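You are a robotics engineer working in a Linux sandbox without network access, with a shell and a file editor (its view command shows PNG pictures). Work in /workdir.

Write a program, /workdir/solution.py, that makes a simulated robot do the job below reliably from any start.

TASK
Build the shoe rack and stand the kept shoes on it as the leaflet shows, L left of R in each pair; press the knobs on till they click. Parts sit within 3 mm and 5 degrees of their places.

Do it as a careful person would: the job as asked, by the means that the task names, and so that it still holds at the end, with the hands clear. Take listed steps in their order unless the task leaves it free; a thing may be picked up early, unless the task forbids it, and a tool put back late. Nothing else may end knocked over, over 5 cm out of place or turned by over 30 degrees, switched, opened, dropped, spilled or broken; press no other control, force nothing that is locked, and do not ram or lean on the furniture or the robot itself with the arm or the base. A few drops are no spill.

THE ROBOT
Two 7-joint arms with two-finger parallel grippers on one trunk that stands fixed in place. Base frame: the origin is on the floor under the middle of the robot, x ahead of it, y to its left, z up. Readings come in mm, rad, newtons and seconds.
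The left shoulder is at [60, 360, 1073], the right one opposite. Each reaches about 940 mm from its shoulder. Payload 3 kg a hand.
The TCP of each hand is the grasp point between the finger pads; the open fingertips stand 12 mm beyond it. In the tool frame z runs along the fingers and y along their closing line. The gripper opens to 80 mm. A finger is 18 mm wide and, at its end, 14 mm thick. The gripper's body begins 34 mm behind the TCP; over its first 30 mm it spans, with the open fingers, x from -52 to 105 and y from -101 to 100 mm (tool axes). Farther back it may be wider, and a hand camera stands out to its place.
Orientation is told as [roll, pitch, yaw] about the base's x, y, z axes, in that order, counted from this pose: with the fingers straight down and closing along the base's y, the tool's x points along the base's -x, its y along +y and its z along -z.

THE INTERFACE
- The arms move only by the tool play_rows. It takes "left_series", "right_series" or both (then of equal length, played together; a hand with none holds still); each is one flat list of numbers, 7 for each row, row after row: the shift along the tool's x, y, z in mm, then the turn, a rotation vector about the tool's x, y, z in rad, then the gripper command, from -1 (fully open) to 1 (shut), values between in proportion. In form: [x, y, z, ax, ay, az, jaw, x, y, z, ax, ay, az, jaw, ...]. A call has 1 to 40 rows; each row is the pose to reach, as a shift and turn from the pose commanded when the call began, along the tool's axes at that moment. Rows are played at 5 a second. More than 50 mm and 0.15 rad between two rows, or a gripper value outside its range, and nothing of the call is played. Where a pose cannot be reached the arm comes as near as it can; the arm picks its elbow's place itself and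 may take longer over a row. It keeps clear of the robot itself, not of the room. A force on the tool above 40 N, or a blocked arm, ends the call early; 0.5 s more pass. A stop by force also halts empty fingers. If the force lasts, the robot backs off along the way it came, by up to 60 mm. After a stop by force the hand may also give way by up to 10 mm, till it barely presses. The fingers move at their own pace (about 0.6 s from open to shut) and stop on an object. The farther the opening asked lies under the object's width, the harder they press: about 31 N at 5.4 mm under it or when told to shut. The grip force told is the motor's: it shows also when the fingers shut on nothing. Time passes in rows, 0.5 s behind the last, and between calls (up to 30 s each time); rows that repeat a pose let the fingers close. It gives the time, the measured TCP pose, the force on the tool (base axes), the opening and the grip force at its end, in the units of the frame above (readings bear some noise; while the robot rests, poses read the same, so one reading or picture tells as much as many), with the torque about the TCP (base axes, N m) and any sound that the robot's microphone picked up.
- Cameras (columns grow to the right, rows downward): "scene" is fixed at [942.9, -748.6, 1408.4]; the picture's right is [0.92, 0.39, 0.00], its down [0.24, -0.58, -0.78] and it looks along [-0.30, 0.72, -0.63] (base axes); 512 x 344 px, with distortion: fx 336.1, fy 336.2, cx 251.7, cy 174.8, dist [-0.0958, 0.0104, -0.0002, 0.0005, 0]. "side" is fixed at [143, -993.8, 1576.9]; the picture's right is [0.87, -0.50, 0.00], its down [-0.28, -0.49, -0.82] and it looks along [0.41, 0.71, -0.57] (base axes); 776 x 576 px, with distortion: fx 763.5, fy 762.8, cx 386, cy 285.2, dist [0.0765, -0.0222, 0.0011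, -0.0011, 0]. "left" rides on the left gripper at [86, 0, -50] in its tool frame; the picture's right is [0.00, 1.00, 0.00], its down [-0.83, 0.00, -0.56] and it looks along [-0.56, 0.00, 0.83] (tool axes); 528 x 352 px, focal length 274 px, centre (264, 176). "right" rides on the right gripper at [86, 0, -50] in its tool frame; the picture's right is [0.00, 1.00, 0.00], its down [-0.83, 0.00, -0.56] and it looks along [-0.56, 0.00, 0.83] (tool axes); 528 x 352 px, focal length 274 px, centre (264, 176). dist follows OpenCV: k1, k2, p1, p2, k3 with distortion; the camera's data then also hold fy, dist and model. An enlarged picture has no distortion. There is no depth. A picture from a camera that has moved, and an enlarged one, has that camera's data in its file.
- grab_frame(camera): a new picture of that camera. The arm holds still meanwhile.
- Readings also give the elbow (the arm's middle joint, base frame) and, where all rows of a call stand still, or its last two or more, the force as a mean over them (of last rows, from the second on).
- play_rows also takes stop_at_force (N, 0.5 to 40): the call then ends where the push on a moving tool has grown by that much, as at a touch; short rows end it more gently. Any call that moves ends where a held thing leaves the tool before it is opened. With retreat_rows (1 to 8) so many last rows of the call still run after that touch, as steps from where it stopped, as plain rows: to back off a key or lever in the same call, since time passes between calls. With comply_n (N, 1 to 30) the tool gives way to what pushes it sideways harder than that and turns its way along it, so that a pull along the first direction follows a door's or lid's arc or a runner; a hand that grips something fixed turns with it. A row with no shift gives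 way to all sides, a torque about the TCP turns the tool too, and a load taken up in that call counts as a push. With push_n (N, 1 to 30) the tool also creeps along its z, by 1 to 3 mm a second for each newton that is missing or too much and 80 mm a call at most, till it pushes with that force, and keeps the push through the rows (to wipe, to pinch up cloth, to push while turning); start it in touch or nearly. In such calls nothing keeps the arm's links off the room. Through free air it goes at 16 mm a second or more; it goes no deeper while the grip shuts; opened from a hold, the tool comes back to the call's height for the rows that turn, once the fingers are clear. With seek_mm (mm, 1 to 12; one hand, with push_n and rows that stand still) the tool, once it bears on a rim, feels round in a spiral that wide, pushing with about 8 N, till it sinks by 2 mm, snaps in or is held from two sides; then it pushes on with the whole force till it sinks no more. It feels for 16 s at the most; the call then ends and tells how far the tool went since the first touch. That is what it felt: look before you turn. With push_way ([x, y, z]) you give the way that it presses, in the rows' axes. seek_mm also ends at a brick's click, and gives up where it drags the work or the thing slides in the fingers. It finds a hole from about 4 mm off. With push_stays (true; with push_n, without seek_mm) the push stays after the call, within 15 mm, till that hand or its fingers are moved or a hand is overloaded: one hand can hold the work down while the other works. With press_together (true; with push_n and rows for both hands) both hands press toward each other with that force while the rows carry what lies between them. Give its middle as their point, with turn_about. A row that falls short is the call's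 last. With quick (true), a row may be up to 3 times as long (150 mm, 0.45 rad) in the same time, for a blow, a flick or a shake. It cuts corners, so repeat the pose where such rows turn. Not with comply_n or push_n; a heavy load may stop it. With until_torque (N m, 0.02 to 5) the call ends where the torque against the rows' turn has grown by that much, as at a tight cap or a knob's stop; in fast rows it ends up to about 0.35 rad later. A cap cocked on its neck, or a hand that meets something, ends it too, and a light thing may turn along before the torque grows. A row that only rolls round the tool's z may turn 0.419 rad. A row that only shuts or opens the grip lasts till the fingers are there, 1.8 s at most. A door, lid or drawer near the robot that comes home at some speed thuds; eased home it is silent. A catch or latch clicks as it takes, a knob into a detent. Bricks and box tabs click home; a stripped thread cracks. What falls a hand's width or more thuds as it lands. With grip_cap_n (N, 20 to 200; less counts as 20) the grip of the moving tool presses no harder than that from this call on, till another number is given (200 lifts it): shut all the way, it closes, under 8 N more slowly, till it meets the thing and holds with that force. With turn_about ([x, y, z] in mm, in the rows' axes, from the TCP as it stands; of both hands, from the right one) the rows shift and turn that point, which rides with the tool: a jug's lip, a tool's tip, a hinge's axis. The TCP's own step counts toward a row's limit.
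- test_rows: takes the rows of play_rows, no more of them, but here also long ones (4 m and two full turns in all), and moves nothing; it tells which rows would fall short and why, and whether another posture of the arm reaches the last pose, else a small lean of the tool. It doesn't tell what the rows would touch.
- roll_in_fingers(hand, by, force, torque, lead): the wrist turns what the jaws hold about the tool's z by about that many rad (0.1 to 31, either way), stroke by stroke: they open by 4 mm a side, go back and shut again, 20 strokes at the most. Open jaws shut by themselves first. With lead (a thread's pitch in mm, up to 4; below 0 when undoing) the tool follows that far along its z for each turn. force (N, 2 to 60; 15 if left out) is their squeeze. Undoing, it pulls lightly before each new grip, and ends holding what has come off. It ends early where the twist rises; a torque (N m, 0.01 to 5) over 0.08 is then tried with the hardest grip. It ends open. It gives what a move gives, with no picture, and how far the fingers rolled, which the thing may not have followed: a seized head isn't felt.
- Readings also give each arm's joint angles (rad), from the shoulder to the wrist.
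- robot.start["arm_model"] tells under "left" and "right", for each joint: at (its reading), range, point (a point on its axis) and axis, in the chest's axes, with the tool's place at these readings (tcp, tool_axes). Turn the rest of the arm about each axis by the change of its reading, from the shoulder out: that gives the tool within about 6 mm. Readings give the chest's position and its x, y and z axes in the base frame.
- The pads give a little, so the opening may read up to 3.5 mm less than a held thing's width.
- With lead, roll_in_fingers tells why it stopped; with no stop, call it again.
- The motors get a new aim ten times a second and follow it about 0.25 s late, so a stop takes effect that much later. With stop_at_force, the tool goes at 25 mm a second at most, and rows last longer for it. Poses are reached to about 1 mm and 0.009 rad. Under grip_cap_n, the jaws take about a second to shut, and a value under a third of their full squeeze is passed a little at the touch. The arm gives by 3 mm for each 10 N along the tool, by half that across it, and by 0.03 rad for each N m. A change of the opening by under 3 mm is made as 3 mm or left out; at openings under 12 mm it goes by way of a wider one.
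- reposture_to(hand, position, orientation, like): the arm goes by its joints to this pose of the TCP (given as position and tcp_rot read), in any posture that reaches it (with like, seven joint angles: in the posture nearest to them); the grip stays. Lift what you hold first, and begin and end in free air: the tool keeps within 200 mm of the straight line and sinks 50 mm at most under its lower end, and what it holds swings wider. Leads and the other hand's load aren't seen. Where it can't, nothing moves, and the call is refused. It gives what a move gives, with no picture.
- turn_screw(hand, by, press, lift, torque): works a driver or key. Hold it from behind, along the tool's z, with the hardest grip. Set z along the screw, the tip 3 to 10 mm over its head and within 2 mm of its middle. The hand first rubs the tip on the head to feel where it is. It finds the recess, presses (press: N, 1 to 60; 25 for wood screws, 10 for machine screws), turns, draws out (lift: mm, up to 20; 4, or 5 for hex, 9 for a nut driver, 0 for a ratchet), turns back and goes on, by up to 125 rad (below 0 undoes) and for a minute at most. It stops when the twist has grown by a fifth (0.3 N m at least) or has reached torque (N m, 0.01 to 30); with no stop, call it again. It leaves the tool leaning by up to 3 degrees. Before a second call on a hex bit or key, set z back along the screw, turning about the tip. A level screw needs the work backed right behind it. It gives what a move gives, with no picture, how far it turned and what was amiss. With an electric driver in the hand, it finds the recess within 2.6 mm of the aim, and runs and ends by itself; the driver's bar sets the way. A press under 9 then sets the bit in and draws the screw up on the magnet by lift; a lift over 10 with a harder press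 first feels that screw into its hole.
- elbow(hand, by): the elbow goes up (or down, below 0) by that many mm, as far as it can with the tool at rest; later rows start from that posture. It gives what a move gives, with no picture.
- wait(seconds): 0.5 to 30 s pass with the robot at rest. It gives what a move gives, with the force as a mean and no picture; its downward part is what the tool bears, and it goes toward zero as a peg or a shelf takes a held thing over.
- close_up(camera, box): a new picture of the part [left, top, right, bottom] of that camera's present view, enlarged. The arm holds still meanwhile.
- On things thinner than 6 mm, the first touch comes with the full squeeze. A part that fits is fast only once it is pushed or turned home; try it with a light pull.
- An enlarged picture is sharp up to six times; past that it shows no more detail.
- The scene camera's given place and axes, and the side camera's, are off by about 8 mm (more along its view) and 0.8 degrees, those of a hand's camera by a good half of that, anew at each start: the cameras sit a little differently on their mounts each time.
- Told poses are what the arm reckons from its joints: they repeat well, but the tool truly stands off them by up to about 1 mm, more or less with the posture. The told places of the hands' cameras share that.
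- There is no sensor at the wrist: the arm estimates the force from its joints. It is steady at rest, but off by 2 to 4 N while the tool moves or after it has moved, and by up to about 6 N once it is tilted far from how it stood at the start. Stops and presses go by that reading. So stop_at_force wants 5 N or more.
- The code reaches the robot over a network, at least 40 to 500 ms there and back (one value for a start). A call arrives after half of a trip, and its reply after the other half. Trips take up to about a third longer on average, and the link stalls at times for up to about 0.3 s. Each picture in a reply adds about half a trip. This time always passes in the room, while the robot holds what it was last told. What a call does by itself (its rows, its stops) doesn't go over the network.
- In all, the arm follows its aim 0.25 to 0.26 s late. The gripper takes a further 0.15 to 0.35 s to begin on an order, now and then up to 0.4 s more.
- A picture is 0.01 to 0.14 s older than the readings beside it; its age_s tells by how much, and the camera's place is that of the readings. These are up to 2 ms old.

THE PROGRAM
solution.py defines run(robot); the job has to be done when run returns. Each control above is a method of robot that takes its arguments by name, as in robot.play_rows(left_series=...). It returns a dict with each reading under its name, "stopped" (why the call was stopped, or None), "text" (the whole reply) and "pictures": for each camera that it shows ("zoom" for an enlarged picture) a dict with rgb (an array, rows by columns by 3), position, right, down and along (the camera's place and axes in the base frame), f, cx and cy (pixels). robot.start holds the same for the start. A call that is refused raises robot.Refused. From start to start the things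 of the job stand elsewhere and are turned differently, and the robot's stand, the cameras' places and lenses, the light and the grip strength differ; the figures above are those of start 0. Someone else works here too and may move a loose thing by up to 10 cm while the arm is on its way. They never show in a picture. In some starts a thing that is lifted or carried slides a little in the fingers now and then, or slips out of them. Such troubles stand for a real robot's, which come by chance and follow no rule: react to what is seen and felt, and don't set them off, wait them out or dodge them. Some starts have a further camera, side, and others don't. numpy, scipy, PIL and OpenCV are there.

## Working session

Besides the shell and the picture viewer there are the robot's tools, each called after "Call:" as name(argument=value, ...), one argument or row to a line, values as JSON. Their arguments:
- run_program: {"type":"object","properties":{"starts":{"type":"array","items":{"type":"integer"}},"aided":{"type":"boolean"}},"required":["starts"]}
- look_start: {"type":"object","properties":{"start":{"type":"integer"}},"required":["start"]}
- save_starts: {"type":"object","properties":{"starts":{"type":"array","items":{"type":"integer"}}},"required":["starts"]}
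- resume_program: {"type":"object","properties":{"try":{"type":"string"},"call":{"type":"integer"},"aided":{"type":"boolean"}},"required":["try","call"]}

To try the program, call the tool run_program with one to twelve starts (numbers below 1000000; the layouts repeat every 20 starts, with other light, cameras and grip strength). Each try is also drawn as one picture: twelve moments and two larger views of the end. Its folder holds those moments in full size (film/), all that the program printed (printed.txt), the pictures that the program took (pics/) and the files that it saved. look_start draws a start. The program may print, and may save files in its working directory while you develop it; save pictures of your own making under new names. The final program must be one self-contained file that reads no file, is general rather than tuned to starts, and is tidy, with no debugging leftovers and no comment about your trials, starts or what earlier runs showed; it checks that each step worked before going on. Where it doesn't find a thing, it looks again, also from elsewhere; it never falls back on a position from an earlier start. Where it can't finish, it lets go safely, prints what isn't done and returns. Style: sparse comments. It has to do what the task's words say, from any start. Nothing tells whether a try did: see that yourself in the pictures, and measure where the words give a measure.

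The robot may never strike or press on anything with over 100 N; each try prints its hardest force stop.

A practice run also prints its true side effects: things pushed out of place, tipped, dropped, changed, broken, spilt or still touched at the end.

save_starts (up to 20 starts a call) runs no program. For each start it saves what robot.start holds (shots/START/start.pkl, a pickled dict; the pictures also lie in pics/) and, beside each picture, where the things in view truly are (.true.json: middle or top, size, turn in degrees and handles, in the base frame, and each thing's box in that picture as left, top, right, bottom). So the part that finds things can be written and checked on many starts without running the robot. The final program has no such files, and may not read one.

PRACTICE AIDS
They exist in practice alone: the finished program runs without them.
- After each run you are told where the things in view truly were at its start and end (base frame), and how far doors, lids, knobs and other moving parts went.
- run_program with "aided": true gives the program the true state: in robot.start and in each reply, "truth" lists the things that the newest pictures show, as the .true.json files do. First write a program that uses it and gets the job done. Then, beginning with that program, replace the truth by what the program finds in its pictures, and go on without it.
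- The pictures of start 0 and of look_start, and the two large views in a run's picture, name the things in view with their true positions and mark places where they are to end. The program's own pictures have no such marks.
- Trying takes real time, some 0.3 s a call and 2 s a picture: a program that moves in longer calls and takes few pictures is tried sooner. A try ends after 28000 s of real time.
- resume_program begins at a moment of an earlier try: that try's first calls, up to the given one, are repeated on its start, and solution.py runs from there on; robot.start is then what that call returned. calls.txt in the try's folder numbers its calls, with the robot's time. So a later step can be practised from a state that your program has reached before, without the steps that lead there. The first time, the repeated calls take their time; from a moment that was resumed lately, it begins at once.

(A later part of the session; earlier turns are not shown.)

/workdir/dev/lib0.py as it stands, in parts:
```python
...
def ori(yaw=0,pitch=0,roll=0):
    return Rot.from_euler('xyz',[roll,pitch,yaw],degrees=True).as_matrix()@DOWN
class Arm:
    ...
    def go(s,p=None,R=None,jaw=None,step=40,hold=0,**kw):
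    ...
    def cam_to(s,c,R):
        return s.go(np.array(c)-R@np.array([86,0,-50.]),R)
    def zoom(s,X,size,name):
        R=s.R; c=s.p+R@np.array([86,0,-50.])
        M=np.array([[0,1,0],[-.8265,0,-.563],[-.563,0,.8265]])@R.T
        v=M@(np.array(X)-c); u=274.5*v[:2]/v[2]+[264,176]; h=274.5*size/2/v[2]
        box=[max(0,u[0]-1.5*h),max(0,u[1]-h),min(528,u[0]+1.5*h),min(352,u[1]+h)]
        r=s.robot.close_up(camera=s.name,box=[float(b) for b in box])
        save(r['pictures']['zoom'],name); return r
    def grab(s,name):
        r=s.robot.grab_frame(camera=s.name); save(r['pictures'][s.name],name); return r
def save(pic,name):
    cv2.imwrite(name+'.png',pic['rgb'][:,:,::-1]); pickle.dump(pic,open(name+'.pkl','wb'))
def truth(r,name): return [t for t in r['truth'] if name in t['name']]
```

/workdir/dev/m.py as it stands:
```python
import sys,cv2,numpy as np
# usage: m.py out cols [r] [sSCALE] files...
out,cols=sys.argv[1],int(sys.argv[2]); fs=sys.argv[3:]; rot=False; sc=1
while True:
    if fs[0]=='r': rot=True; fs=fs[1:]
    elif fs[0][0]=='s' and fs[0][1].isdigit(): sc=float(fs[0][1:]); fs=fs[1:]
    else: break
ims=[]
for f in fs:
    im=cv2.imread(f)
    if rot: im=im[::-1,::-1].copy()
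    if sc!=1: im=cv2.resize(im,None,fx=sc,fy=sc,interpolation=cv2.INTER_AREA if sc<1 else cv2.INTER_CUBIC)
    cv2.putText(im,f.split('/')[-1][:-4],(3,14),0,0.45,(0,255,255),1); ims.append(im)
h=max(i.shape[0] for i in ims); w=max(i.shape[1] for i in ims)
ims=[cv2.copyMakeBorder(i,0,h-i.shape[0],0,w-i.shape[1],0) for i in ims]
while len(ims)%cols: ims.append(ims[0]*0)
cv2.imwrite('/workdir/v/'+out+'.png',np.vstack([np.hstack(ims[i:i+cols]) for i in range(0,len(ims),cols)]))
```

Call:
run_program(
  starts=[3],
  aided=true,
)

```text
start 3: the program ran to its end; ended at 29 s after 27 calls; force stops 0; side effects: none; picture: runs/004_start3/film.png
truly, at the start (base frame, mm): shoe rack base middle [653.0, -47.0, 757.0], turned -92.0 degrees; slatted rack shelf middle [693.0, 367.0, 751.0], turned -95.0 degrees; rack post middle [498.0, 185.0, 823.0], turned -93.0 degrees; rack post middle [573.0, 182.0, 823.0], turned -93.0 degrees; rack post middle [648.0, 178.0, 823.0], turned -93.0 degrees; rack post middle [723.0, 175.0, 823.0], turned -93.0 degrees; toddler boot middle [691.0, -458.0, 784.0], turned -88.0 degrees; toddler boot middle [535.0, -285.0, 784.0], turned -95.0 degrees; toddler strap shoe middle [532.0, -369.0, 767.0], turned -89.0 degrees; toddler strap shoe middle [697.0, -291.0, 767.0], turned -94.0 degrees; toddler trainer middle [529.0, -452.0, 774.0], turned -96.0 degrees; toddler trainer middle [694.0, -374.0, 774.0], turned -90.0 degrees; rack knob middle [468.0, 7.0, 756.0], turned 98.0 degrees; rack knob middle [476.0, -46.0, 756.0], turned 98.0 degrees; rack knob middle [483.0, -100.0, 756.0], turned 98.0 degrees; rack knob middle [490.0, -153.0, 756.0], turned 98.0 degrees
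truly, at the end (base frame, mm): shoe rack base middle [653.0, -47.0, 757.0], turned -92.0 degrees; slatted rack shelf middle [693.0, 367.0, 751.0], turned -95.0 degrees; rack post middle [498.0, 185.0, 823.0], turned -93.0 degrees; rack post middle [573.0, 182.0, 823.0], turned -93.0 degrees; rack post middle [648.0, 178.0, 823.0], turned -93.0 degrees; rack post middle [723.0, 175.0, 823.0], turned -93.0 degrees; toddler boot middle [691.0, -458.0, 784.0], turned -88.0 degrees; toddler boot middle [535.0, -285.0, 784.0], turned -95.0 degrees; toddler strap shoe middle [532.0, -369.0, 767.0], turned -89.0 degrees; toddler strap shoe middle [697.0, -291.0, 767.0], turned -94.0 degrees; toddler trainer middle [529.0, -452.0, 774.0], turned -96.0 degrees; toddler trainer middle [694.0, -374.0, 774.0], turned -90.0 degrees; rack knob middle [468.0, 7.0, 756.0], turned 98.0 degrees; rack knob middle [476.0, -46.0, 756.0], turned 98.0 degrees; rack knob middle [483.0, -100.0, 756.0], turned 98.0 degrees; rack knob middle [490.0, -153.0, 756.0], turned 98.0 degrees
right go [ 450. -400. 1050.] err [ 0.2 -1.1 -0.5] 0.2 F [0.6, -1.4, -0.6] w 80.0 0.1 q [-0.037, -0.452, -0.066, 2.59, -0.03, 1.004, -0.082]
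left go [ 652.5  -47.  1049.7] err [ 0.1 -1.1  0.3] 0.12 F [0.5, 1.8, 1.0] w 80.0 0.0 q [0.572, 0.365, 0.077, 1.763, -0.557, 0.654, 1.023]
left go [589. -47. 970.] err [ 0.   1.1 -0.6] 0.24 F [-0.2, -1.2, 2.3] w 80.0 0.0 q [0.449, 0.469, 0.237, 1.698, -0.124, 0.991, 0.728]
left go [439. -47. 830.] err [-0.3 -0.2 -0.5] 0.29 F [-1.1, 1.0, 2.1] w 80.0 0.0 q [0.576, 0.435, 0.234, 2.19, -0.201, 0.539, 0.963]
left go [ 438.7  -47.2 1029.5] err [-0.5  0.4  0. ] 0.17 F [-1.4, 0.4, 0.8] w 80.0 0.0 q [0.52, 0.068, 0.307, 2.1, -0.03, 0.977, 0.841]
left go [629. 367. 970.] err [-1.2  1.3  1.2] 0.31 F [-1.7, 2.5, 1.6] w 80.0 0.1 q [0.07, 0.178, -0.087, 2.114, 0.024, 0.852, -0.028]
left go [627.8 368.3 971.2] err [ 0.2 -0.3 -1.1] 0.28 F [-2.2, 2.3, 1.2] w 0.0 25.3 q [0.072, 0.18, -0.087, 2.114, 0.021, 0.848, -0.024]
```

```bash
cd /workdir/runs/004_start3; python3 ../../dev/m.py a 3 r base.png base_nl.png base_fl.png base_low.png post.png post_low.png knob.png shelf.png shelf_c.png shelf_c2.png finger.png finger_shut.png
```

```text
(no output)
```

View /workdir/v/a.png

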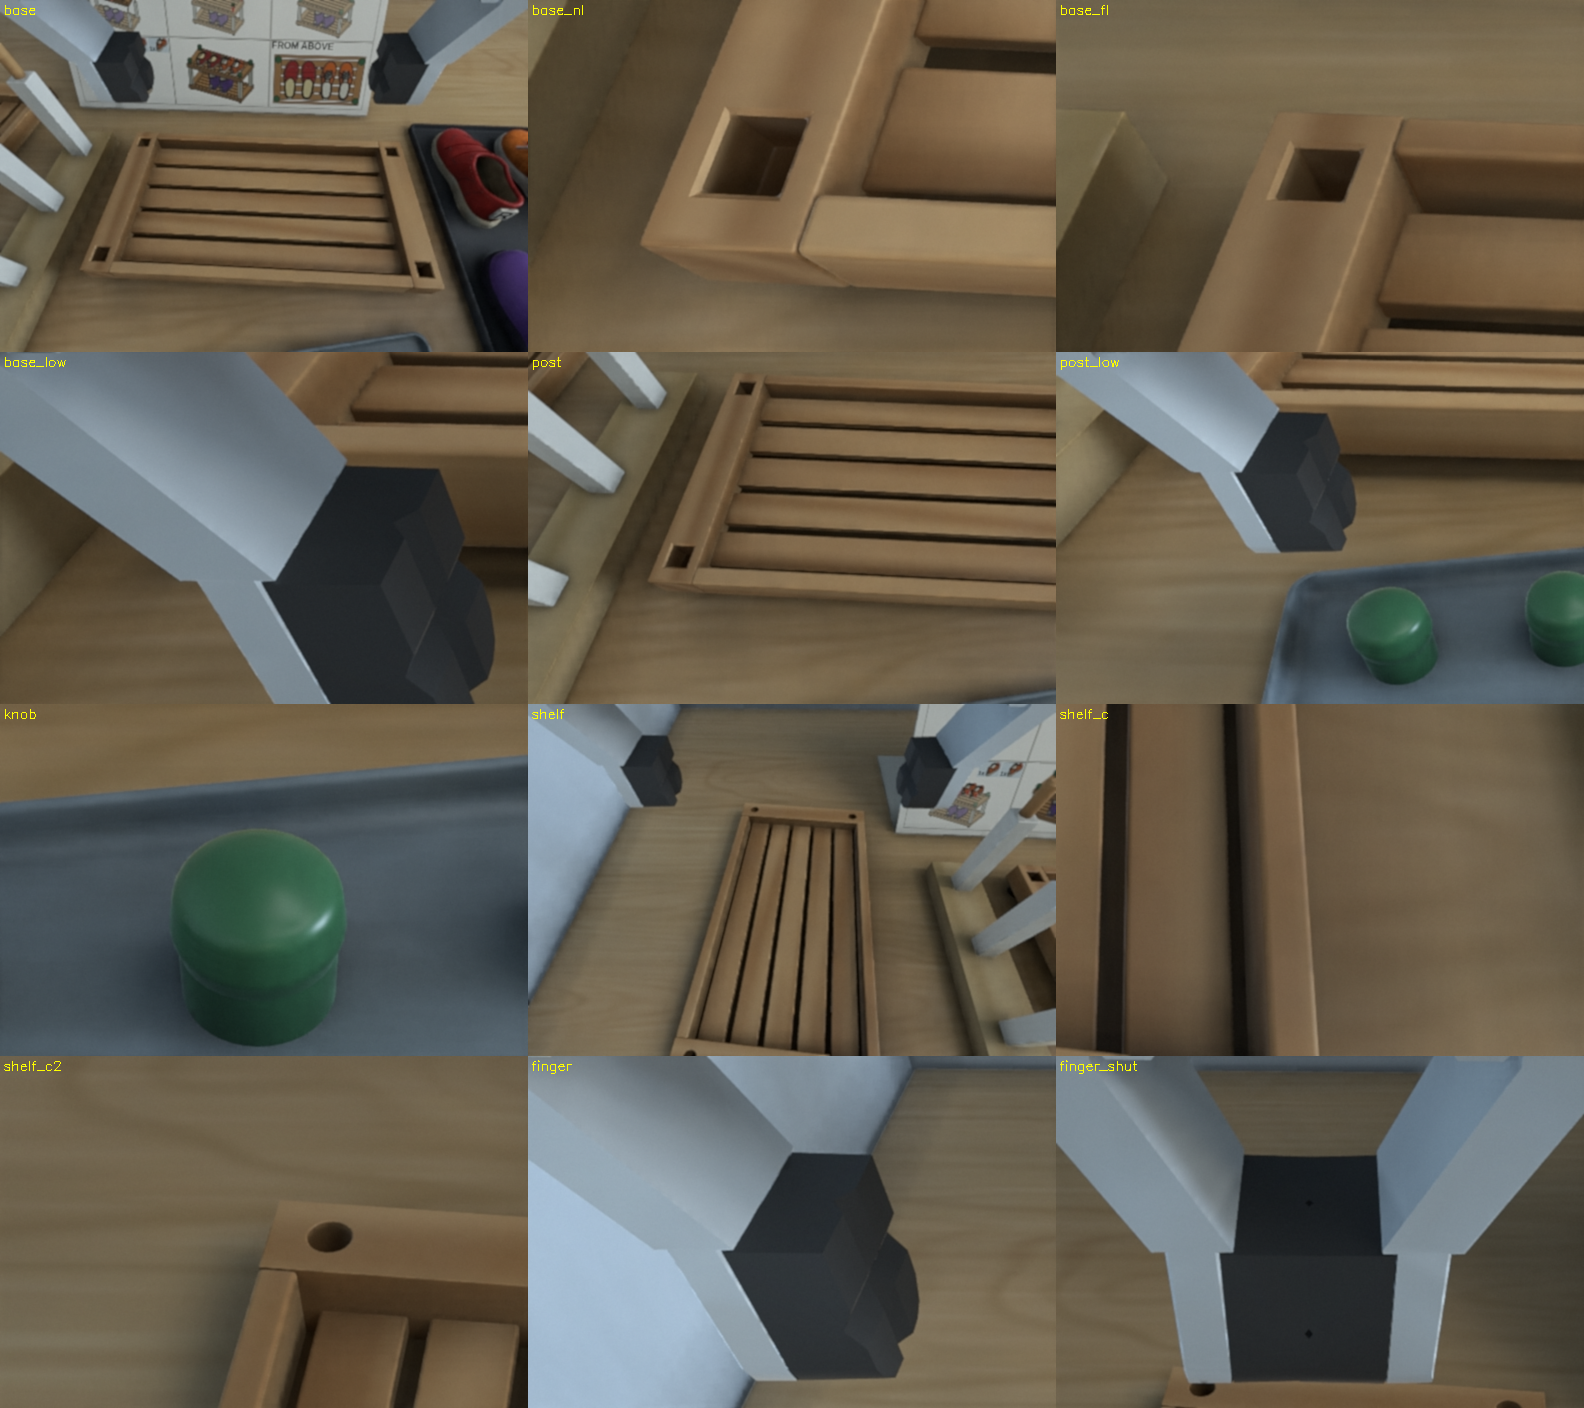

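```bash
cd /workdir/runs/004_start3; python3 ../../dev/m.py a 3 r leaf.png leaf_*.png
```

```text
(no output)
```

View /workdir/v/a.png

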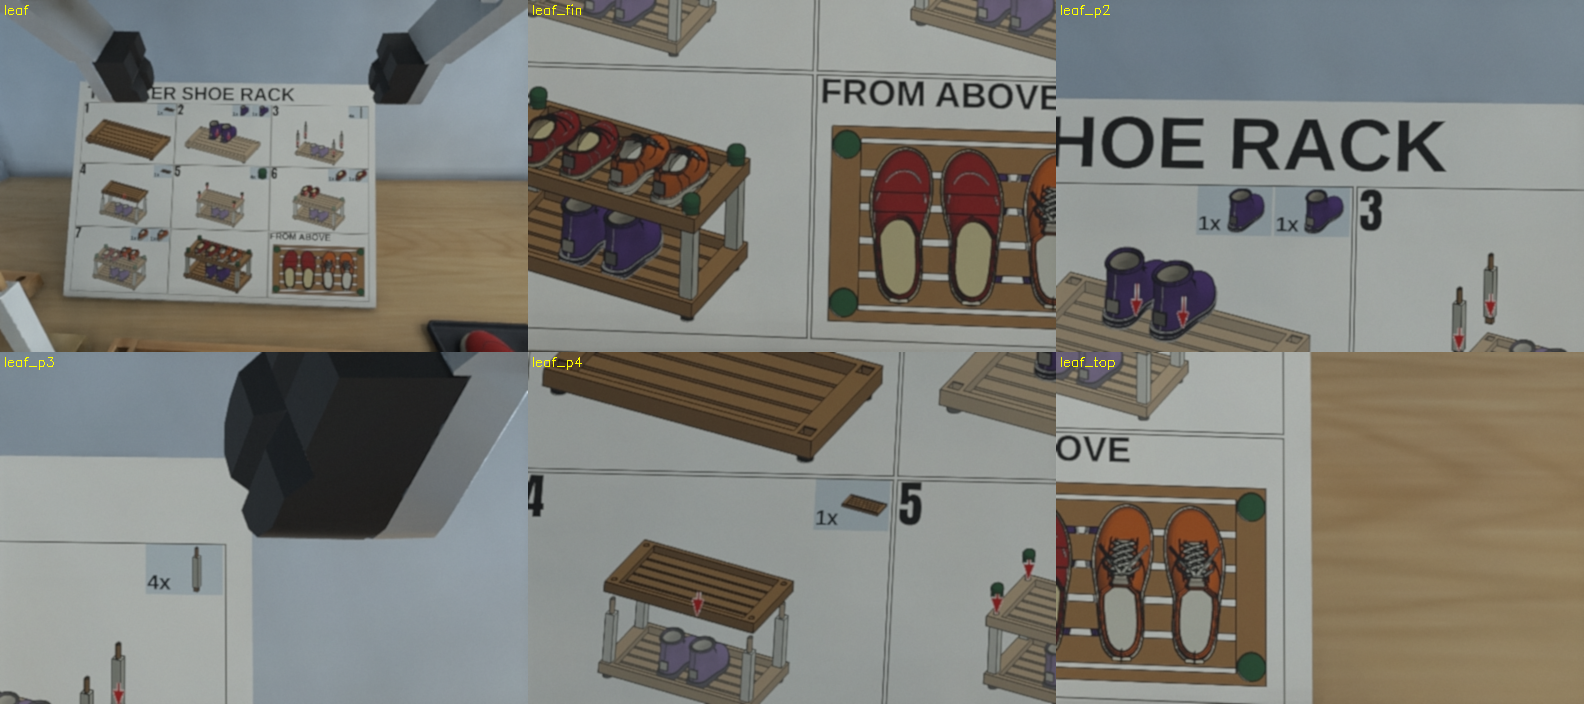

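```bash
cd /workdir; cat > dev/rect.py <<'E'
import cv2,numpy as np
from scipy.ndimage import map_coordinates
im=cv2.imread('runs/003_start0/leaf00.png')[::-1,::-1].copy()
g=im.astype(float).mean(2)
c=np.array([[1083-1056,797-704],[1450-1056,818-704],[1446-1056,1013-704],[1075-1056,987-704]],float)
lines=[]
for i in range(4):
    a,b=c[i],c[(i+1)%4]; t=(b-a)/np.linalg.norm(b-a); n=np.array([t[1],-t[0]])
    P=[]
    for s in np.linspace(.2,.8,60):
        p=a+(b-a)*s; o=np.arange(-3,3,.05); q=p+o[:,None]*n
        v=map_coordinates(g,[q[:,1],q[:,0]],order=3); P.append(q[v.argmin()])
    vx,vy,x,y=cv2.fitLine(np.float32(P),cv2.DIST_HUBER,0,.01,.01).ravel(); lines.append(np.cross([x,y,1],[x+vx*100,y+vy*100,1]))
cc=[np.cross(lines[i-1],lines[i]) for i in range(4)]; cc=np.float32([x[:2]/x[2] for x in cc]); print(cc)
S=4.5
f=lambda u,v:[(u+170)*S,(94-v)*S]
H=cv2.getPerspectiveTransform(cc,np.float32([f(-160,84),f(160,84),f(160,-84),f(-160,-84)]))
o=cv2.warpPerspective(im,H,(int(340*S),int(188*S)),flags=cv2.INTER_CUBIC)
cv2.imwrite('v/top_rect_raw.png',o)
hsv=cv2.cvtColor(o,cv2.COLOR_BGR2HSV)
m=((hsv[...,0]>45)&(hsv[...,0]<85)&(hsv[...,1]>60)).astype(np.uint8)
n,l,s,ce=cv2.connectedComponentsWithStats(cv2.morphologyEx(m,cv2.MORPH_OPEN,np.ones((9,9))))
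for i in range(1,n):
    if s[i,4]>3000: print(ce[i][0]/S-170,94-ce[i][1]/S,s[i,2:4]/S)
for u in range(-160,161,10):
    x=int(f(u,0)[0]); cv2.line(o,(x,0),(x,20),(255,0,0),1); cv2.putText(o,str(u),(x-12,32),0,.35,(255,0,0))
    for v in range(-80,81,10): cv2.circle(o,tuple(int(round(a)) for a in f(u,v)),1,(255,255,0),-1)
for v in range(-80,81,10): cv2.putText(o,str(v),(5,int(f(0,v)[1])+4),0,.35,(255,0,0))
cv2.imwrite('v/a.png',o)
E
python3 dev/rect.py
```

```text
[[ 27.48883  92.34649]
 [393.62448 113.67846]
 [388.97318 308.9958 ]
 [ 19.17412 282.02988]]
-146.66535962787836 68.0266789682082 [23.77777778 23.33333333]
147.73327274792683 67.9750842515809 [24.22222222 23.55555556]
-146.70565212386325 -68.15356279498099 [24.         23.33333333]
147.91480427496367 -68.12283564156075 [24.         23.33333333]
```

View /workdir/v/a.png

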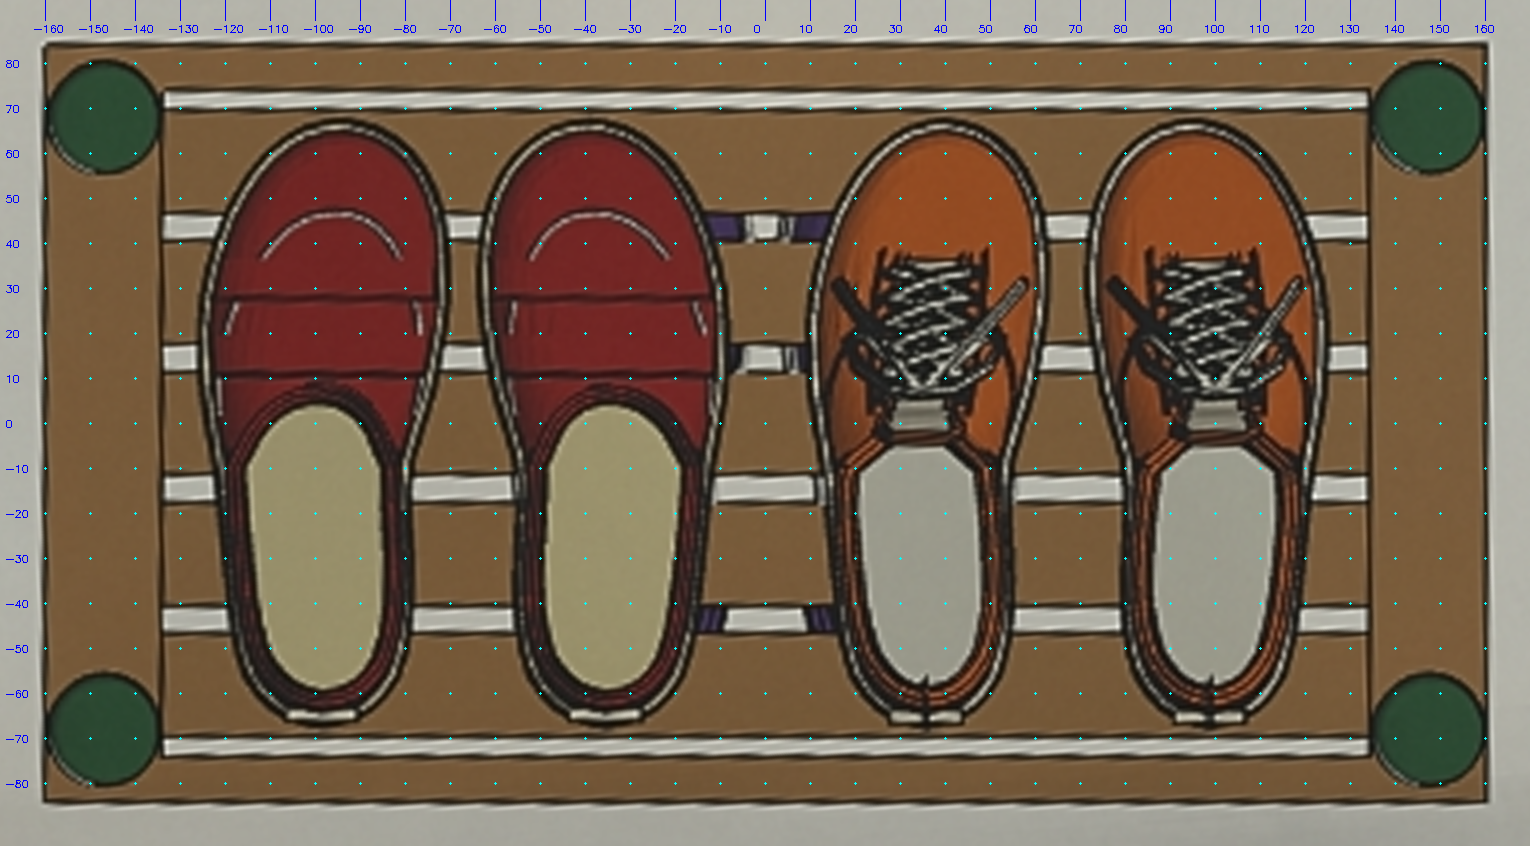

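```bash
cd /workdir
cat > dev/e1.py <<'E'
def look(A,X,dist,yaw,pitch,name,roll=0):
    R=ori(yaw,pitch,roll); al=R@np.array([-.563,0,.8265]); dn=R@np.array([-.8265,0,-.563])
    d=al-0.15*dn; d/=np.linalg.norm(d)
    c=np.array(X)-dist*d; p=c-R@np.array([86,0,-50.])
    if p[2]<900: print('LOW',name,p); return
    A.cam_to(c,R); A.grab(name)
def fingers(A,n):
    for k,box in dict(a=[340,240,508,352],b=[20,240,188,352]).items():
        r=A.robot.close_up(camera=A.name,box=box); r['pictures']['zoom']['w']=A.st['r'][A.name+'_gripper_width']; save(r['pictures']['zoom'],f'{n}_open_{k}')
    A.go(jaw=0,hold=6)
    r=A.robot.close_up(camera=A.name,box=[114,152,414,352]); r['pictures']['zoom']['w']=A.st['r'][A.name+'_gripper_width']; save(r['pictures']['zoom'],f'{n}_half')
    A.go(jaw=1,hold=6)
    r=A.robot.close_up(camera=A.name,box=[174,232,354,352]); r['pictures']['zoom']['w']=A.st['r'][A.name+'_gripper_width']; save(r['pictures']['zoom'],f'{n}_shut')
    A.go(jaw=-1,hold=4)
def run(robot):
    st={'r':robot.start}; L=Arm(robot,'left',st); Rr=Arm(robot,'right',st)
    pickle.dump(robot.start['truth'],open('truth.pk','wb'))
    b=np.array(truth(robot.start,'base')[0]['centre']); sh=np.array(truth(robot.start,'shelf')[0]['centre'])
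    posts=[np.array(t['centre']) for t in truth(robot.start,'rack post')]; kn=[np.array(t['centre']) for t in truth(robot.start,'knob')]
    shoes=[np.array(t['centre']) for t in truth(robot.start,'toddler')]
    Rr.go([450,-450,1050]); L.go(L.p+[0,0,60])
    k=0
    for yaw,pitch,dist in [(0,0,420),(0,0,330),(40,0,360),(0,20,330),(-45,0,380),(-90,0,400),(-135,10,360),(-180,20,340),(-90,20,330),(-20,-15,420)]:
        look(L,b+[0,60,0],dist,yaw,pitch,f'L{k:02d}')
        if k in(1,2,3,7): 
            L.zoom(posts[1]+[35,0,10],170,f'L{k:02d}post'); L.zoom(b+[-60,140,10],70,f'L{k:02d}sock')
        if k==2: fingers(L,'Lf')
        k+=1
    for yaw,pitch,dist in [(0,10,330),(50,0,350)]:
        look(L,sh,dist,yaw,pitch,f'L{k:02d}'); L.zoom(sh+[110,0,10],140,f'L{k:02d}shelf');k+=1
    L.go([450,450,1050],ori())
    m=np.mean(shoes,0); k=0
    for yaw,pitch,dist in [(0,0,400),(0,20,300),(60,0,330),(-60,0,330),(-120,0,330),(-180,15,300)]:
        look(Rr,m,dist,yaw,pitch,f'R{k:02d}')
        if k==2: fingers(Rr,'Rf')
        k+=1
E
cat dev/lib0.py dev/e1.py > solution.py
```

```text
(no output)
```

Call:
run_program(
  starts=[18],
  aided=true,
)

```text
start 18: the program ran to its end; ended at 67 s after 63 calls; force stops 0; side effects: none; picture: runs/005_start18/film.png
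truly, at the start (base frame, mm): shoe rack base middle [556.0, 103.0, 757.0], turned -89.0 degrees; slatted rack shelf middle [575.0, 485.0, 751.0], turned -86.0 degrees; rack post middle [415.0, 328.0, 823.0], turned -90.0 degrees; rack post middle [490.0, 328.0, 823.0], turned -90.0 degrees; rack post middle [565.0, 328.0, 823.0], turned -90.0 degrees; rack post middle [640.0, 328.0, 823.0], turned -90.0 degrees; toddler boot middle [577.0, -294.0, 784.0], turned -87.0 degrees; toddler boot middle [417.0, -125.0, 784.0], turned -94.0 degrees; toddler strap shoe middle [416.0, -209.0, 767.0], turned -88.0 degrees; toddler strap shoe middle [579.0, -127.0, 767.0], turned -93.0 degrees; toddler trainer middle [415.0, -292.0, 774.0], turned -95.0 degrees; toddler trainer middle [578.0, -210.0, 774.0], turned -89.0 degrees; rack knob middle [408.0, 194.0, 756.0], turned 86.0 degrees; rack knob middle [405.0, 140.0, 756.0], turned 86.0 degrees; rack knob middle [401.0, 86.0, 756.0], turned 86.0 degrees; rack knob middle [398.0, 33.0, 756.0], turned 86.0 degrees
truly, at the end (base frame, mm): shoe rack base middle [556.0, 103.0, 757.0], turned -89.0 degrees; slatted rack shelf middle [575.0, 485.0, 751.0], turned -86.0 degrees; rack post middle [415.0, 328.0, 823.0], turned -90.0 degrees; rack post middle [490.0, 328.0, 823.0], turned -90.0 degrees; rack post middle [565.0, 328.0, 823.0], turned -90.0 degrees; rack post middle [640.0, 328.0, 823.0], turned -90.0 degrees; toddler boot middle [577.0, -294.0, 784.0], turned -87.0 degrees; toddler boot middle [417.0, -125.0, 784.0], turned -94.0 degrees; toddler strap shoe middle [416.0, -209.0, 767.0], turned -88.0 degrees; toddler strap shoe middle [579.0, -127.0, 767.0], turned -93.0 degrees; toddler trainer middle [415.0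, -292.0, 774.0], turned -95.0 degrees; toddler trainer middle [578.0, -210.0, 774.0], turned -89.0 degrees; rack knob middle [408.0, 194.0, 756.0], turned 86.0 degrees; rack knob middle [405.0, 140.0, 756.0], turned 86.0 degrees; rack knob middle [401.0, 86.0, 756.0], turned 86.0 degrees; rack knob middle [398.0, 33.0, 756.0], turned 86.0 degrees
0.2  218.8 1049.3] err [ 0.6 -0.6 -0.7] 0.34 F [1.7, 1.4, 0.5] w 79.8 0.0 q [0.035, -0.237, 0.269, 2.386, 0.07, 0.984, -0.529]
left go [ 556.   250.7 1067.3] err [-0.2 -0.2 -0.1] 0.22 F [-0.3, 2.9, -0.6] w 79.8 0.0 q [0.058, -0.113, 0.154, 2.211, 0.021, 1.042, -1.374]
left go [ 571.3  178.3 1039.3] err [0.2 0.5 0.3] 0.31 F [0.2, 3.2, -1.0] w 79.8 0.1 q [0.15, -0.012, 0.232, 2.187, -0.206, 0.909, -1.852]
left go [ 526.2  163.  1018.9] err [ 0.2 -0.3  0.3] 0.23 F [-1.3, 1.5, 0.1] w 79.8 0.1 q [0.22, -0.178, 0.195, 2.52, -0.229, 0.483, -2.534]
left go [ 556.   132.2 1009. ] err [-0.1  0.1 -0.6] 0.21 F [-1.0, 2.6, -0.7] w 79.8 0.1 q [0.194, 0.166, 0.342, 2.016, -0.38, 1.182, -0.85]
left go [ 388.7  223.9 1049.2] err [ 0.6  0.2 -0. ] 0.21 F [1.5, 1.6, -2.5] w 79.8 0.1 q [0.136, -0.761, 0.281, 2.868, 0.272, 0.763, -0.154]
left go [ 561.5  485.  1004.5] err [-1.4  0.4  0.7] 0.48 F [0.6, 2.7, 0.2] w 79.8 0.1 q [-0.253, 0.075, 0.021, 2.121, -0.051, 1.122, -0.201]
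left go [ 532.6  434.5 1016.3] err [ 0.1 -0.5 -0.2] 0.29 F [0.9, 2.2, -1.0] w 79.8 0.0 q [-0.223, -0.14, 0.068, 2.382, 0.012, 0.894, 0.709]
left go [ 450.  450. 1050.] err [0.8 0.3 0. ] 0.54 F [2.3, 3.2, -0.4] w 79.8 0.0 q [-0.148, -0.428, -0.077, 2.567, -0.035, 0.998, -0.206]
right go [ 409.3 -209.5 1085.3] err [-0.6  0.9  0.5] 0.26 F [2.4, -1.2, -0.9] w 80.2 0.0 q [0.157, -0.546, 0.23, 2.555, 0.127, 1.122, 0.3]
right go [ 530.8 -209.5  997.1] err [ 0.4 -0.5 -0.5] 0.56 F [0.5, 0.0, 0.4] w 80.2 0.0 q [0.093, 0.122, 0.185, 2.073, 0.082, 1.288, 0.237]
right go [ 468.4 -259.1 1022.3] err [-0.7  0.2  0.8] 0.42 F [1.9, -1.8, 0.5] w 80.2 0.1 q [0.134, -0.326, 0.11, 2.552, 0.037, 0.911, -0.833]
right go [ 467.7 -258.9 1023.1] err [ 0.1  0.1 -0.3] 0.2 F [1.5, -2.3, 0.2] w 39.9 0.1 q [0.134, -0.326, 0.11, 2.552, 0.037, 0.913, -0.829]
right go [ 467.8 -258.8 1022.8] err [0. 0. 0.] 0.0 F [1.5, -2.3, 0.2] w 0.0 32.3 q [0.134, -0.326, 0.11, 2.552, 0.037, 0.913, -0.829]
right go [ 467.8 -258.8 1022.8] err [0. 0. 0.] 0.0 F [1.4, -2.3, 0.2] w 79.4 0.0 q [0.134, -0.326, 0.11, 2.552, 0.037, 0.913, -0.829]
right go [ 468.4 -159.9 1022.3] err [ 0.4 -0.1  0. ] 0.38 F [1.2, -2.1, -0.5] w 79.4 0.1 q [-0.056, -0.243, 0.499, 2.44, 0.147, 0.925, 1.395]
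right go [ 525.6 -159.9 1022.3] err [-0.3 -0.4  0.3] 0.38 F [1.1, -0.6, 0.0] w 79.4 0.0 q [-1.087, -0.508, 1.401, 2.253, 0.581, 1.054, 2.072]
right go [ 482.7 -209.5  999.2] err [21.8 25.3 12.1] 32.4 F [1.7, -0.1, 0.9] w 79.4 0.0 q [-1.332, -1.717, 1.192, 2.356, 1.504, 1.854, 2.072]
```

```bash
cd /workdir/runs/005_start18; python3 ../../dev/m.py a 4 r s0.75 L0?.png L1?.png R0?.png L0?post.png L1?shelf.png; cat printed.txt | cut -c1-160
```

```text
right go [ 450. -450. 1050.] err [ 0.  -0.5  0.1] 0.17 F [1.6, 0.0, 0.7] w 80.2 0.0 q [-0.08, -0.433, -0.143, 2.569, -0.068, 1.0, -0.175]
left go [ 460.1  274.7 1098.4] err [-0.6  0.5  0.8] 0.11 F [1.0, 3.1, -2.6] w 80.2 0.1 q [0.087, -0.452, 0.11, 2.456, 0.052, 1.134, 0.164]
left go [ 459.7  163.  1085.4] err [-0.3 -0.9 -0.7] 0.23 F [-0.3, 2.3, -1.7] w 80.2 0.0 q [0.171, -0.328, 0.271, 2.374, 0.094, 1.089, 0.386]
left go [ 498.7  163.  1004.3] err [0.6 0.2 0. ] 0.11 F [1.0, 1.7, -0.7] w 80.2 0.1 q [0.143, -0.113, 0.276, 2.382, 0.042, 0.873, 0.389]
left go [ 502.2  117.8 1031.3] err [-0.4  0.1  0.2] 0.28 F [0.3, 3.6, -1.8] w 80.2 0.1 q [0.141, -0.091, 0.354, 2.276, 0.042, 0.951, 1.169]
left go [ 501.8  117.9 1031.5] err [ 0.  -0.1  0.1] 0.29 F [-1.1, 2.6, -1.4] w 39.9 0.0 q [0.141, -0.091, 0.353, 2.278, 0.044, 0.949, 1.162]
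left go [ 501.8  117.8 1031.6] err [0. 0. 0.] 0.0 F [-1.3, 2.7, -1.3] w 0.0 31.8 q [0.141, -0.091, 0.353, 2.278, 0.044, 0.949, 1.162]
left go [ 501.8  117.8 1031.6] err [0. 0. 0.] 0.0 F [-1.2, 2.5, -1.1] w 79.8 0.1 q [0.141, -0.091, 0.353, 2.278, 0.044, 0.949, 1.162]
left go [ 586.8  163.  1009. ] err [-0.5  0.7  0.5] 0.4 F [1.2, 0.5, -0.4] w 79.8 0.0 q [0.059, 0.307, 0.288, 1.794, 0.038, 1.381, 0.339]
left go [ 500.2  218.8 1049.3] err [ 0.6 -0.6 -0.7] 0.34 F [1.7, 1.4, 0.5] w 79.8 0.0 q [0.035, -0.237, 0.269, 2.386, 0.07, 0.984, -0.529]
left go [ 556.   250.7 1067.3] err [-0.2 -0.2 -0.1] 0.22 F [-0.3, 2.9, -0.6] w 79.8 0.0 q [0.058, -0.113, 0.154, 2.211, 0.021, 1.042, -1.374]
left go [ 571.3  178.3 1039.3] err [0.2 0.5 0.3] 0.31 F [0.2, 3.2, -1.0] w 79.8 0.1 q [0.15, -0.012, 0.232, 2.187, -0.206, 0.909, -1.852]
left go [ 526.2  163.  1018.9] err [ 0.2 -0.3  0.3] 0.23 F [-1.3, 1.5, 0.1] w 79.8 0.1 q [0.22, -0.178, 0.195, 2.52, -0.229, 0.483, -2.534]
left go [ 556.   132.2 1009. ] err [-0.1  0.1 -0.6] 0.21 F [-1.0, 2.6, -0.7] w 79.8 0.1 q [0.194, 0.166, 0.342, 2.016, -0.38, 1.182, -0.85]
left go [ 388.7  223.9 1049.2] err [ 0.6  0.2 -0. ] 0.21 F [1.5, 1.6, -2.5] w 79.8 0.1 q [0.136, -0.761, 0.281, 2.868, 0.272, 0.763, -0.154]
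left go [ 561.5  485.  1004.5] err [-1.4  0.4  0.7] 0.48 F [0.6, 2.7, 0.2] w 79.8 0.1 q [-0.253, 0.075, 0.021, 2.121, -0.051, 1.122, -0.201]
left go [ 532.6  434.5 1016.3] err [ 0.1 -0.5 -0.2] 0.29 F [0.9, 2.2, -1.0] w 79.8 0.0 q [-0.223, -0.14, 0.068, 2.382, 0.012, 0.894, 0.709]
left go [ 450.  450. 1050.] err [0.8 0.3 0. ] 0.54 F [2.3, 3.2, -0.4] w 79.8 0.0 q [-0.148, -0.428, -0.077, 2.567, -0.035, 0.998, -0.206]
right go [ 409.3 -209.5 1085.3] err [-0.6  0.9  0.5] 0.26 F [2.4, -1.2, -0.9] w 80.2 0.0 q [0.157, -0.546, 0.23, 2.555, 0.127, 1.122, 0.3]
right go [ 530.8 -209.5  997.1] err [ 0.4 -0.5 -0.5] 0.56 F [0.5, 0.0, 0.4] w 80.2 0.0 q [0.093, 0.122, 0.185, 2.073, 0.082, 1.288, 0.237]
right go [ 468.4 -259.1 1022.3] err [-0.7  0.2  0.8] 0.42 F [1.9, -1.8, 0.5] w 80.2 0.1 q [0.134, -0.326, 0.11, 2.552, 0.037, 0.911, -0.833]
right go [ 467.7 -258.9 1023.1] err [ 0.1  0.1 -0.3] 0.2 F [1.5, -2.3, 0.2] w 39.9 0.1 q [0.134, -0.326, 0.11, 2.552, 0.037, 0.913, -0.829]
right go [ 467.8 -258.8 1022.8] err [0. 0. 0.] 0.0 F [1.5, -2.3, 0.2] w 0.0 32.3 q [0.134, -0.326, 0.11, 2.552, 0.037, 0.913, -0.829]
right go [ 467.8 -258.8 1022.8] err [0. 0. 0.] 0.0 F [1.4, -2.3, 0.2] w 79.4 0.0 q [0.134, -0.326, 0.11, 2.552, 0.037, 0.913, -0.829]
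right go [ 468.4 -159.9 1022.3] err [ 0.4 -0.1  0. ] 0.38 F [1.2, -2.1, -0.5] w 79.4 0.1 q [-0.056, -0.243, 0.499, 2.44, 0.147, 0.925, 1.395]
right go [ 525.6 -159.9 1022.3] err [-0.3 -0.4  0.3] 0.38 F [1.1, -0.6, 0.0] w 79.4 0.0 q [-1.087, -0.508, 1.401, 2.253, 0.581, 1.054, 2.072]
right go [ 482.7 -209.5  999.2] err [21.8 25.3 12.1] 32.4 F [1.7, -0.1, 0.9] w 79.4 0.0 q [-1.332, -1.717, 1.192, 2.356, 1.504, 1.854, 2.072]
```

View /workdir/v/a.png

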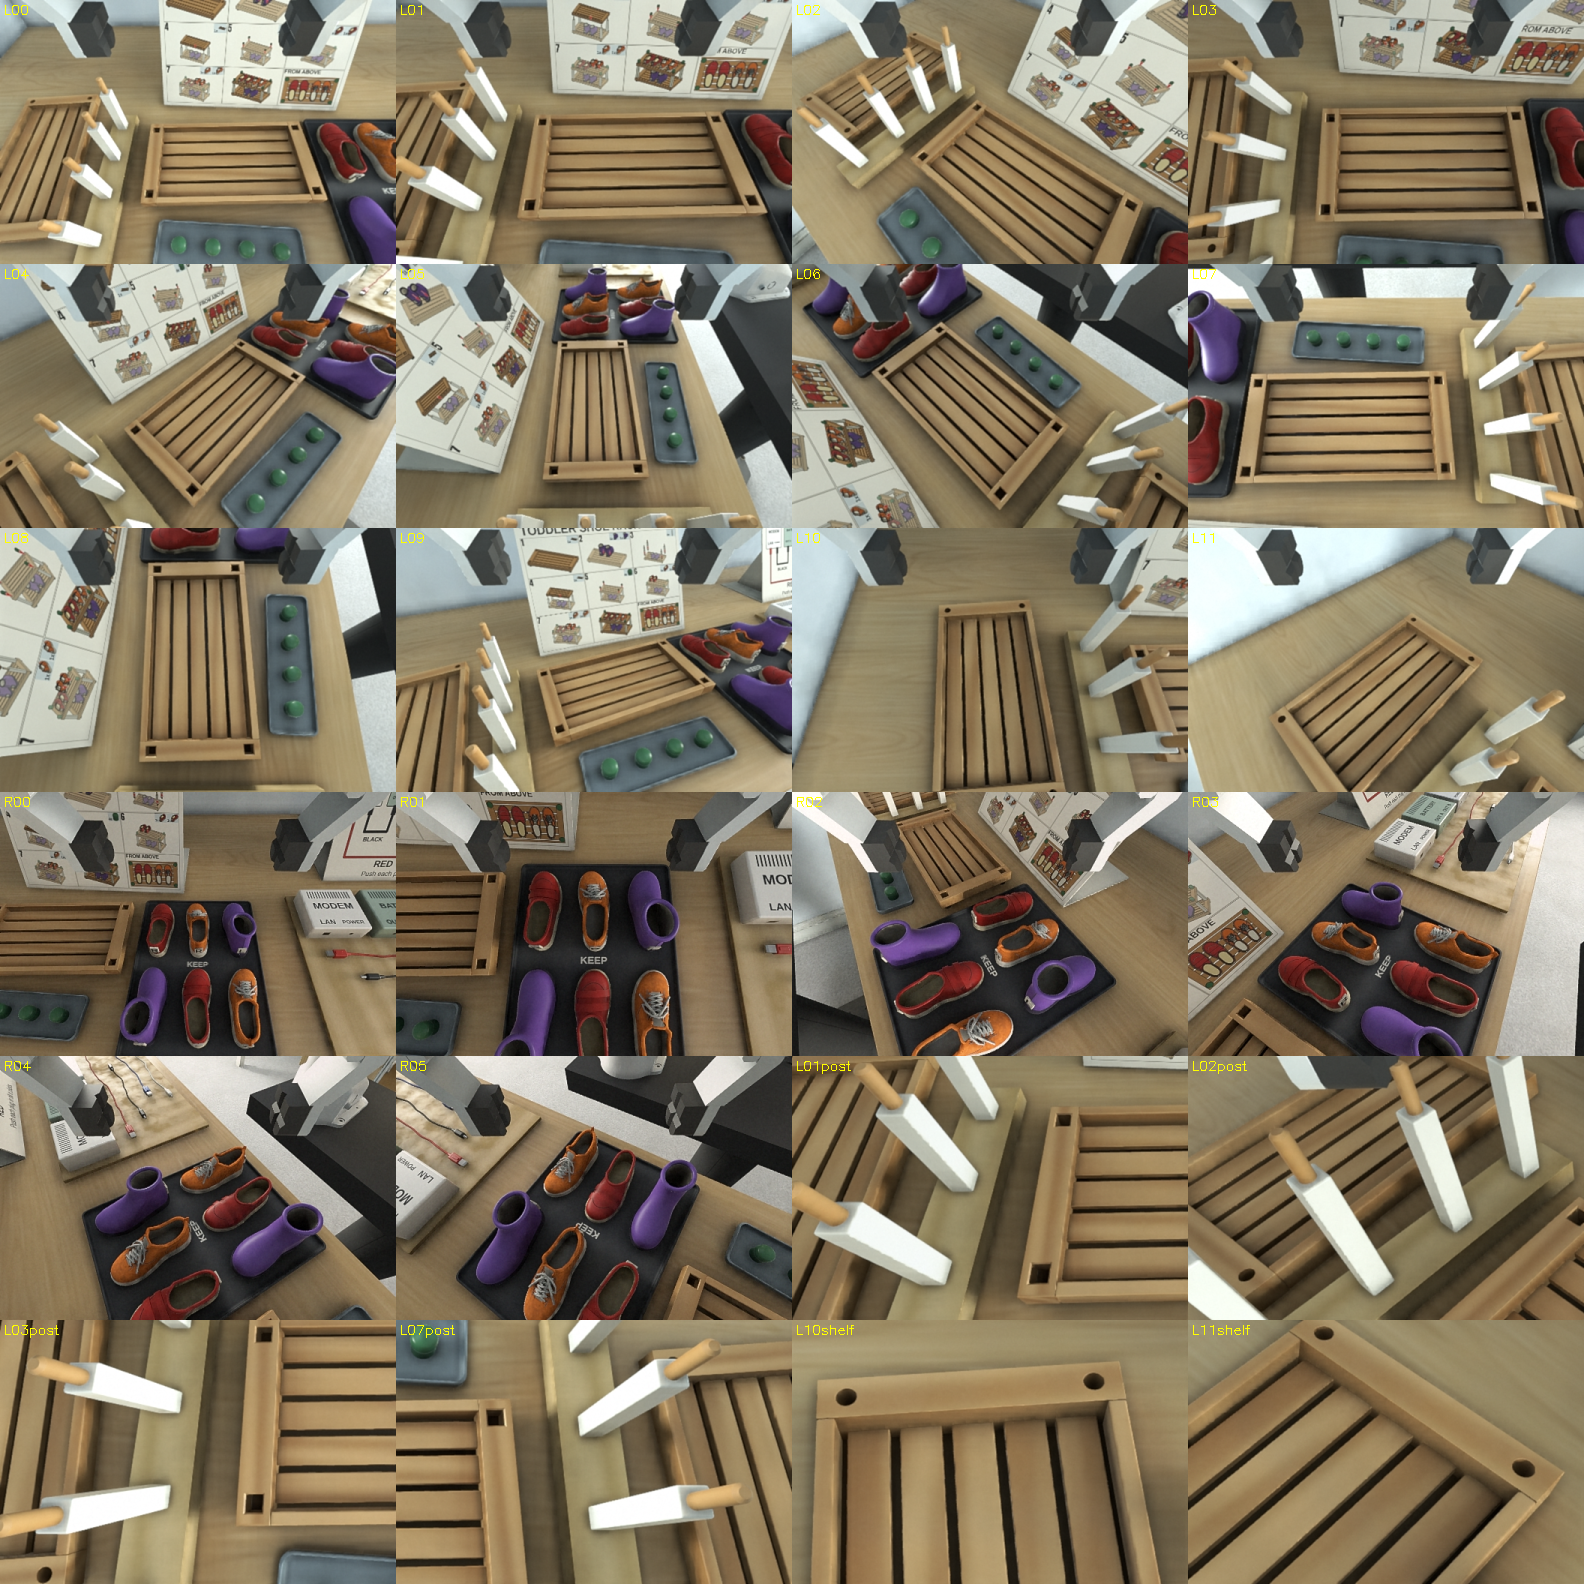

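```bash
cd /workdir; cat > dev/ba.py <<'E'
import pickle,glob,sys,cv2,numpy as np,itertools
from scipy.spatial.transform import Rotation as Rot
from scipy.optimize import least_squares
np.set_printoptions(precision=3,suppress=True,linewidth=160)
def load(f):
    p=pickle.load(open(f,'rb')); M=np.array([p['right'],p['down'],p['along']]); U,_,V=np.linalg.svd(M); p['M']=U@V; return p
def pose(p,x,e=None):
    M=Rot.from_rotvec(x[3:6]).as_matrix()@p['M']; c=p['position']+p['M'].T@x[:3]
    if e is not None: M=Rot.from_rotvec(e[3:]).as_matrix()@M; c=c+e[:3]
    return M,c
if __name__=='__main__':
    fs=sorted(glob.glob(sys.argv[1])); P=[load(f) for f in fs]
    sift=cv2.SIFT_create(2500,contrastThreshold=.02,enable_precise_upscale=True); K=[]
    for p in P:
        g=cv2.cvtColor(p['rgb'],cv2.COLOR_RGB2GRAY); k,d=sift.detectAndCompute(g,None)
        u=np.array([x.pt for x in k]); n=(u+.5-[p['cx'],p['cy']])/p['f']
        ok=~((n[:,1]>.22)&(abs(n[:,0])>.3)); K.append((np.c_[n,np.ones(len(n))][ok],d[ok]))
    Ms=[]
    def epi(i,j,a,b,Pi,Pj,s=1,k=0):
        a=a*[s,s,1]; b=b*[s,s,1]
        a=np.c_[a[:,:2]*(1+k*(a[:,:2]**2).sum(1))[:,None],a[:,2]];b=np.c_[b[:,:2]*(1+k*(b[:,:2]**2).sum(1))[:,None],b[:,2]]
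        ra=a@Pi[0]; rb=b@Pj[0]; t=Pj[1]-Pi[1]; na=np.cross(t,ra); nb=np.cross(t,rb)
        e=(na*rb).sum(1); la=na@Pj[0].T; lb=nb@Pi[0].T
        return 274*e/np.sqrt((la[:,:2]**2).sum(1)+(lb[:,:2]**2).sum(1))
    for i,j in itertools.combinations(range(len(P)),2):
        if np.linalg.norm(P[i]['position']-P[j]['position'])<20: continue
        m=[a for a,b in cv2.BFMatcher().knnMatch(K[i][1],K[j][1],k=2) if a.distance<.75*b.distance]
        a=K[i][0][[x.queryIdx for x in m]]; b=K[j][0][[x.trainIdx for x in m]]
        if len(m)<10: continue
        ok=abs(epi(i,j,a,b,pose(P[i],np.zeros(6)),pose(P[j],np.zeros(6))))<8
        if ok.sum()>10: Ms.append((i,j,a[ok],b[ok]))
    print(len(Ms),sum(len(m[2]) for m in Ms))
    for free,intr in[(0,0),(1,0),(1,1)]:
        def res(x):
            E=x[8:].reshape(-1,6)*free; Q=[pose(p,x,e) for p,e in zip(P,E)]
            return np.concatenate([epi(i,j,a,b,Q[i],Q[j],1+x[6]*intr,x[7]*intr)/.3 for i,j,a,b in Ms]+[(x[8:].reshape(-1,6)/[.3,.3,.3,.0007,.0007,.0007]).ravel(),x[6:8]])
        x=np.zeros(8+6*len(P)); sc=np.r_[1,1,1,.003,.003,.003,.003,.003,np.tile([1,1,1,.003,.003,.003],len(P))]
        s=least_squares(res,x,loss='cauchy',f_scale=3,x_scale=sc,max_nfev=20);s=least_squares(res,s.x,loss='cauchy',f_scale=1.5,x_scale=sc,max_nfev=20)
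        print(s.x[:3],np.degrees(s.x[3:6]),s.x[6:8]*100,np.median(abs(s.fun))*.3)
        if free and not intr:
            print(s.x[8:].reshape(-1,6)*[1,1,1,57.3,57.3,57.3]); np.save(sys.argv[2],s.x)
E
python3 dev/ba.py 'runs/005_start18/L[01]?.pkl' dev/he18L.npy;  python3 dev/ba.py 'runs/005_start18/R[01]?.pkl' dev/he18R.npy
```

```text
44 3000
[-0.214 -3.663  2.135] [ 0.088  0.043 -0.48 ] [0. 0.] 0.23153185519412037
[ 0.218 -2.924  2.389] [-0.062  0.141 -0.726] [0. 0.] 0.205735527463385
[[-0.05  -0.072  0.12   0.025 -0.008  0.041]
 [ 0.712  0.067  1.197 -0.151  0.004 -0.011]
 [-0.112  0.252  0.645 -0.011 -0.071 -0.022]
 [-0.035 -0.031 -0.027  0.04  -0.009 -0.044]
 [ 0.372 -0.101 -0.157  0.002  0.003  0.043]
 [-0.034  0.157 -0.204 -0.013 -0.002 -0.032]
 [-0.031  0.095 -0.791  0.002  0.009 -0.028]
 [ 0.092 -1.238  0.499 -0.007  0.212 -0.007]
 [-0.094 -0.145 -0.128 -0.024  0.008  0.046]
 [-0.202 -0.015 -0.048  0.088 -0.     0.065]
 [-0.215  0.002  0.207 -0.005 -0.002 -0.006]
 [ 0.215 -0.002 -0.207 -0.005  0.01   0.004]]
[ -0.437   1.109 -31.324] [ 0.218  0.142 -0.851] [-7.46  -7.477] 0.21508451165700335
10 270
[-2.711  8.764 -3.549] [ 0.109 -0.152 -0.245] [0. 0.] 0.2836733656390463
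[-0.999  9.209  2.086] [-0.239  0.09  -0.048] [-0. -0.] 0.2658446275219081
[[-0.044  0.084  0.044 -0.004 -0.038 -0.008]
 [ 0.025 -0.043  0.14   0.016  0.022 -0.013]
 [-0.043  0.054 -2.588 -0.004 -0.009  0.001]
 [-0.073 -0.207 -0.435 -0.002  0.027 -0.013]
 [ 0.261 -0.095 -0.025  0.027  0.     0.048]
 [-0.065  0.204  1.125 -0.089 -0.007  0.002]]
[   0.302    8.702 -120.029] [ 1.642 -0.304 -0.615] [-42.106 -55.364] 0.24284202631359086
```

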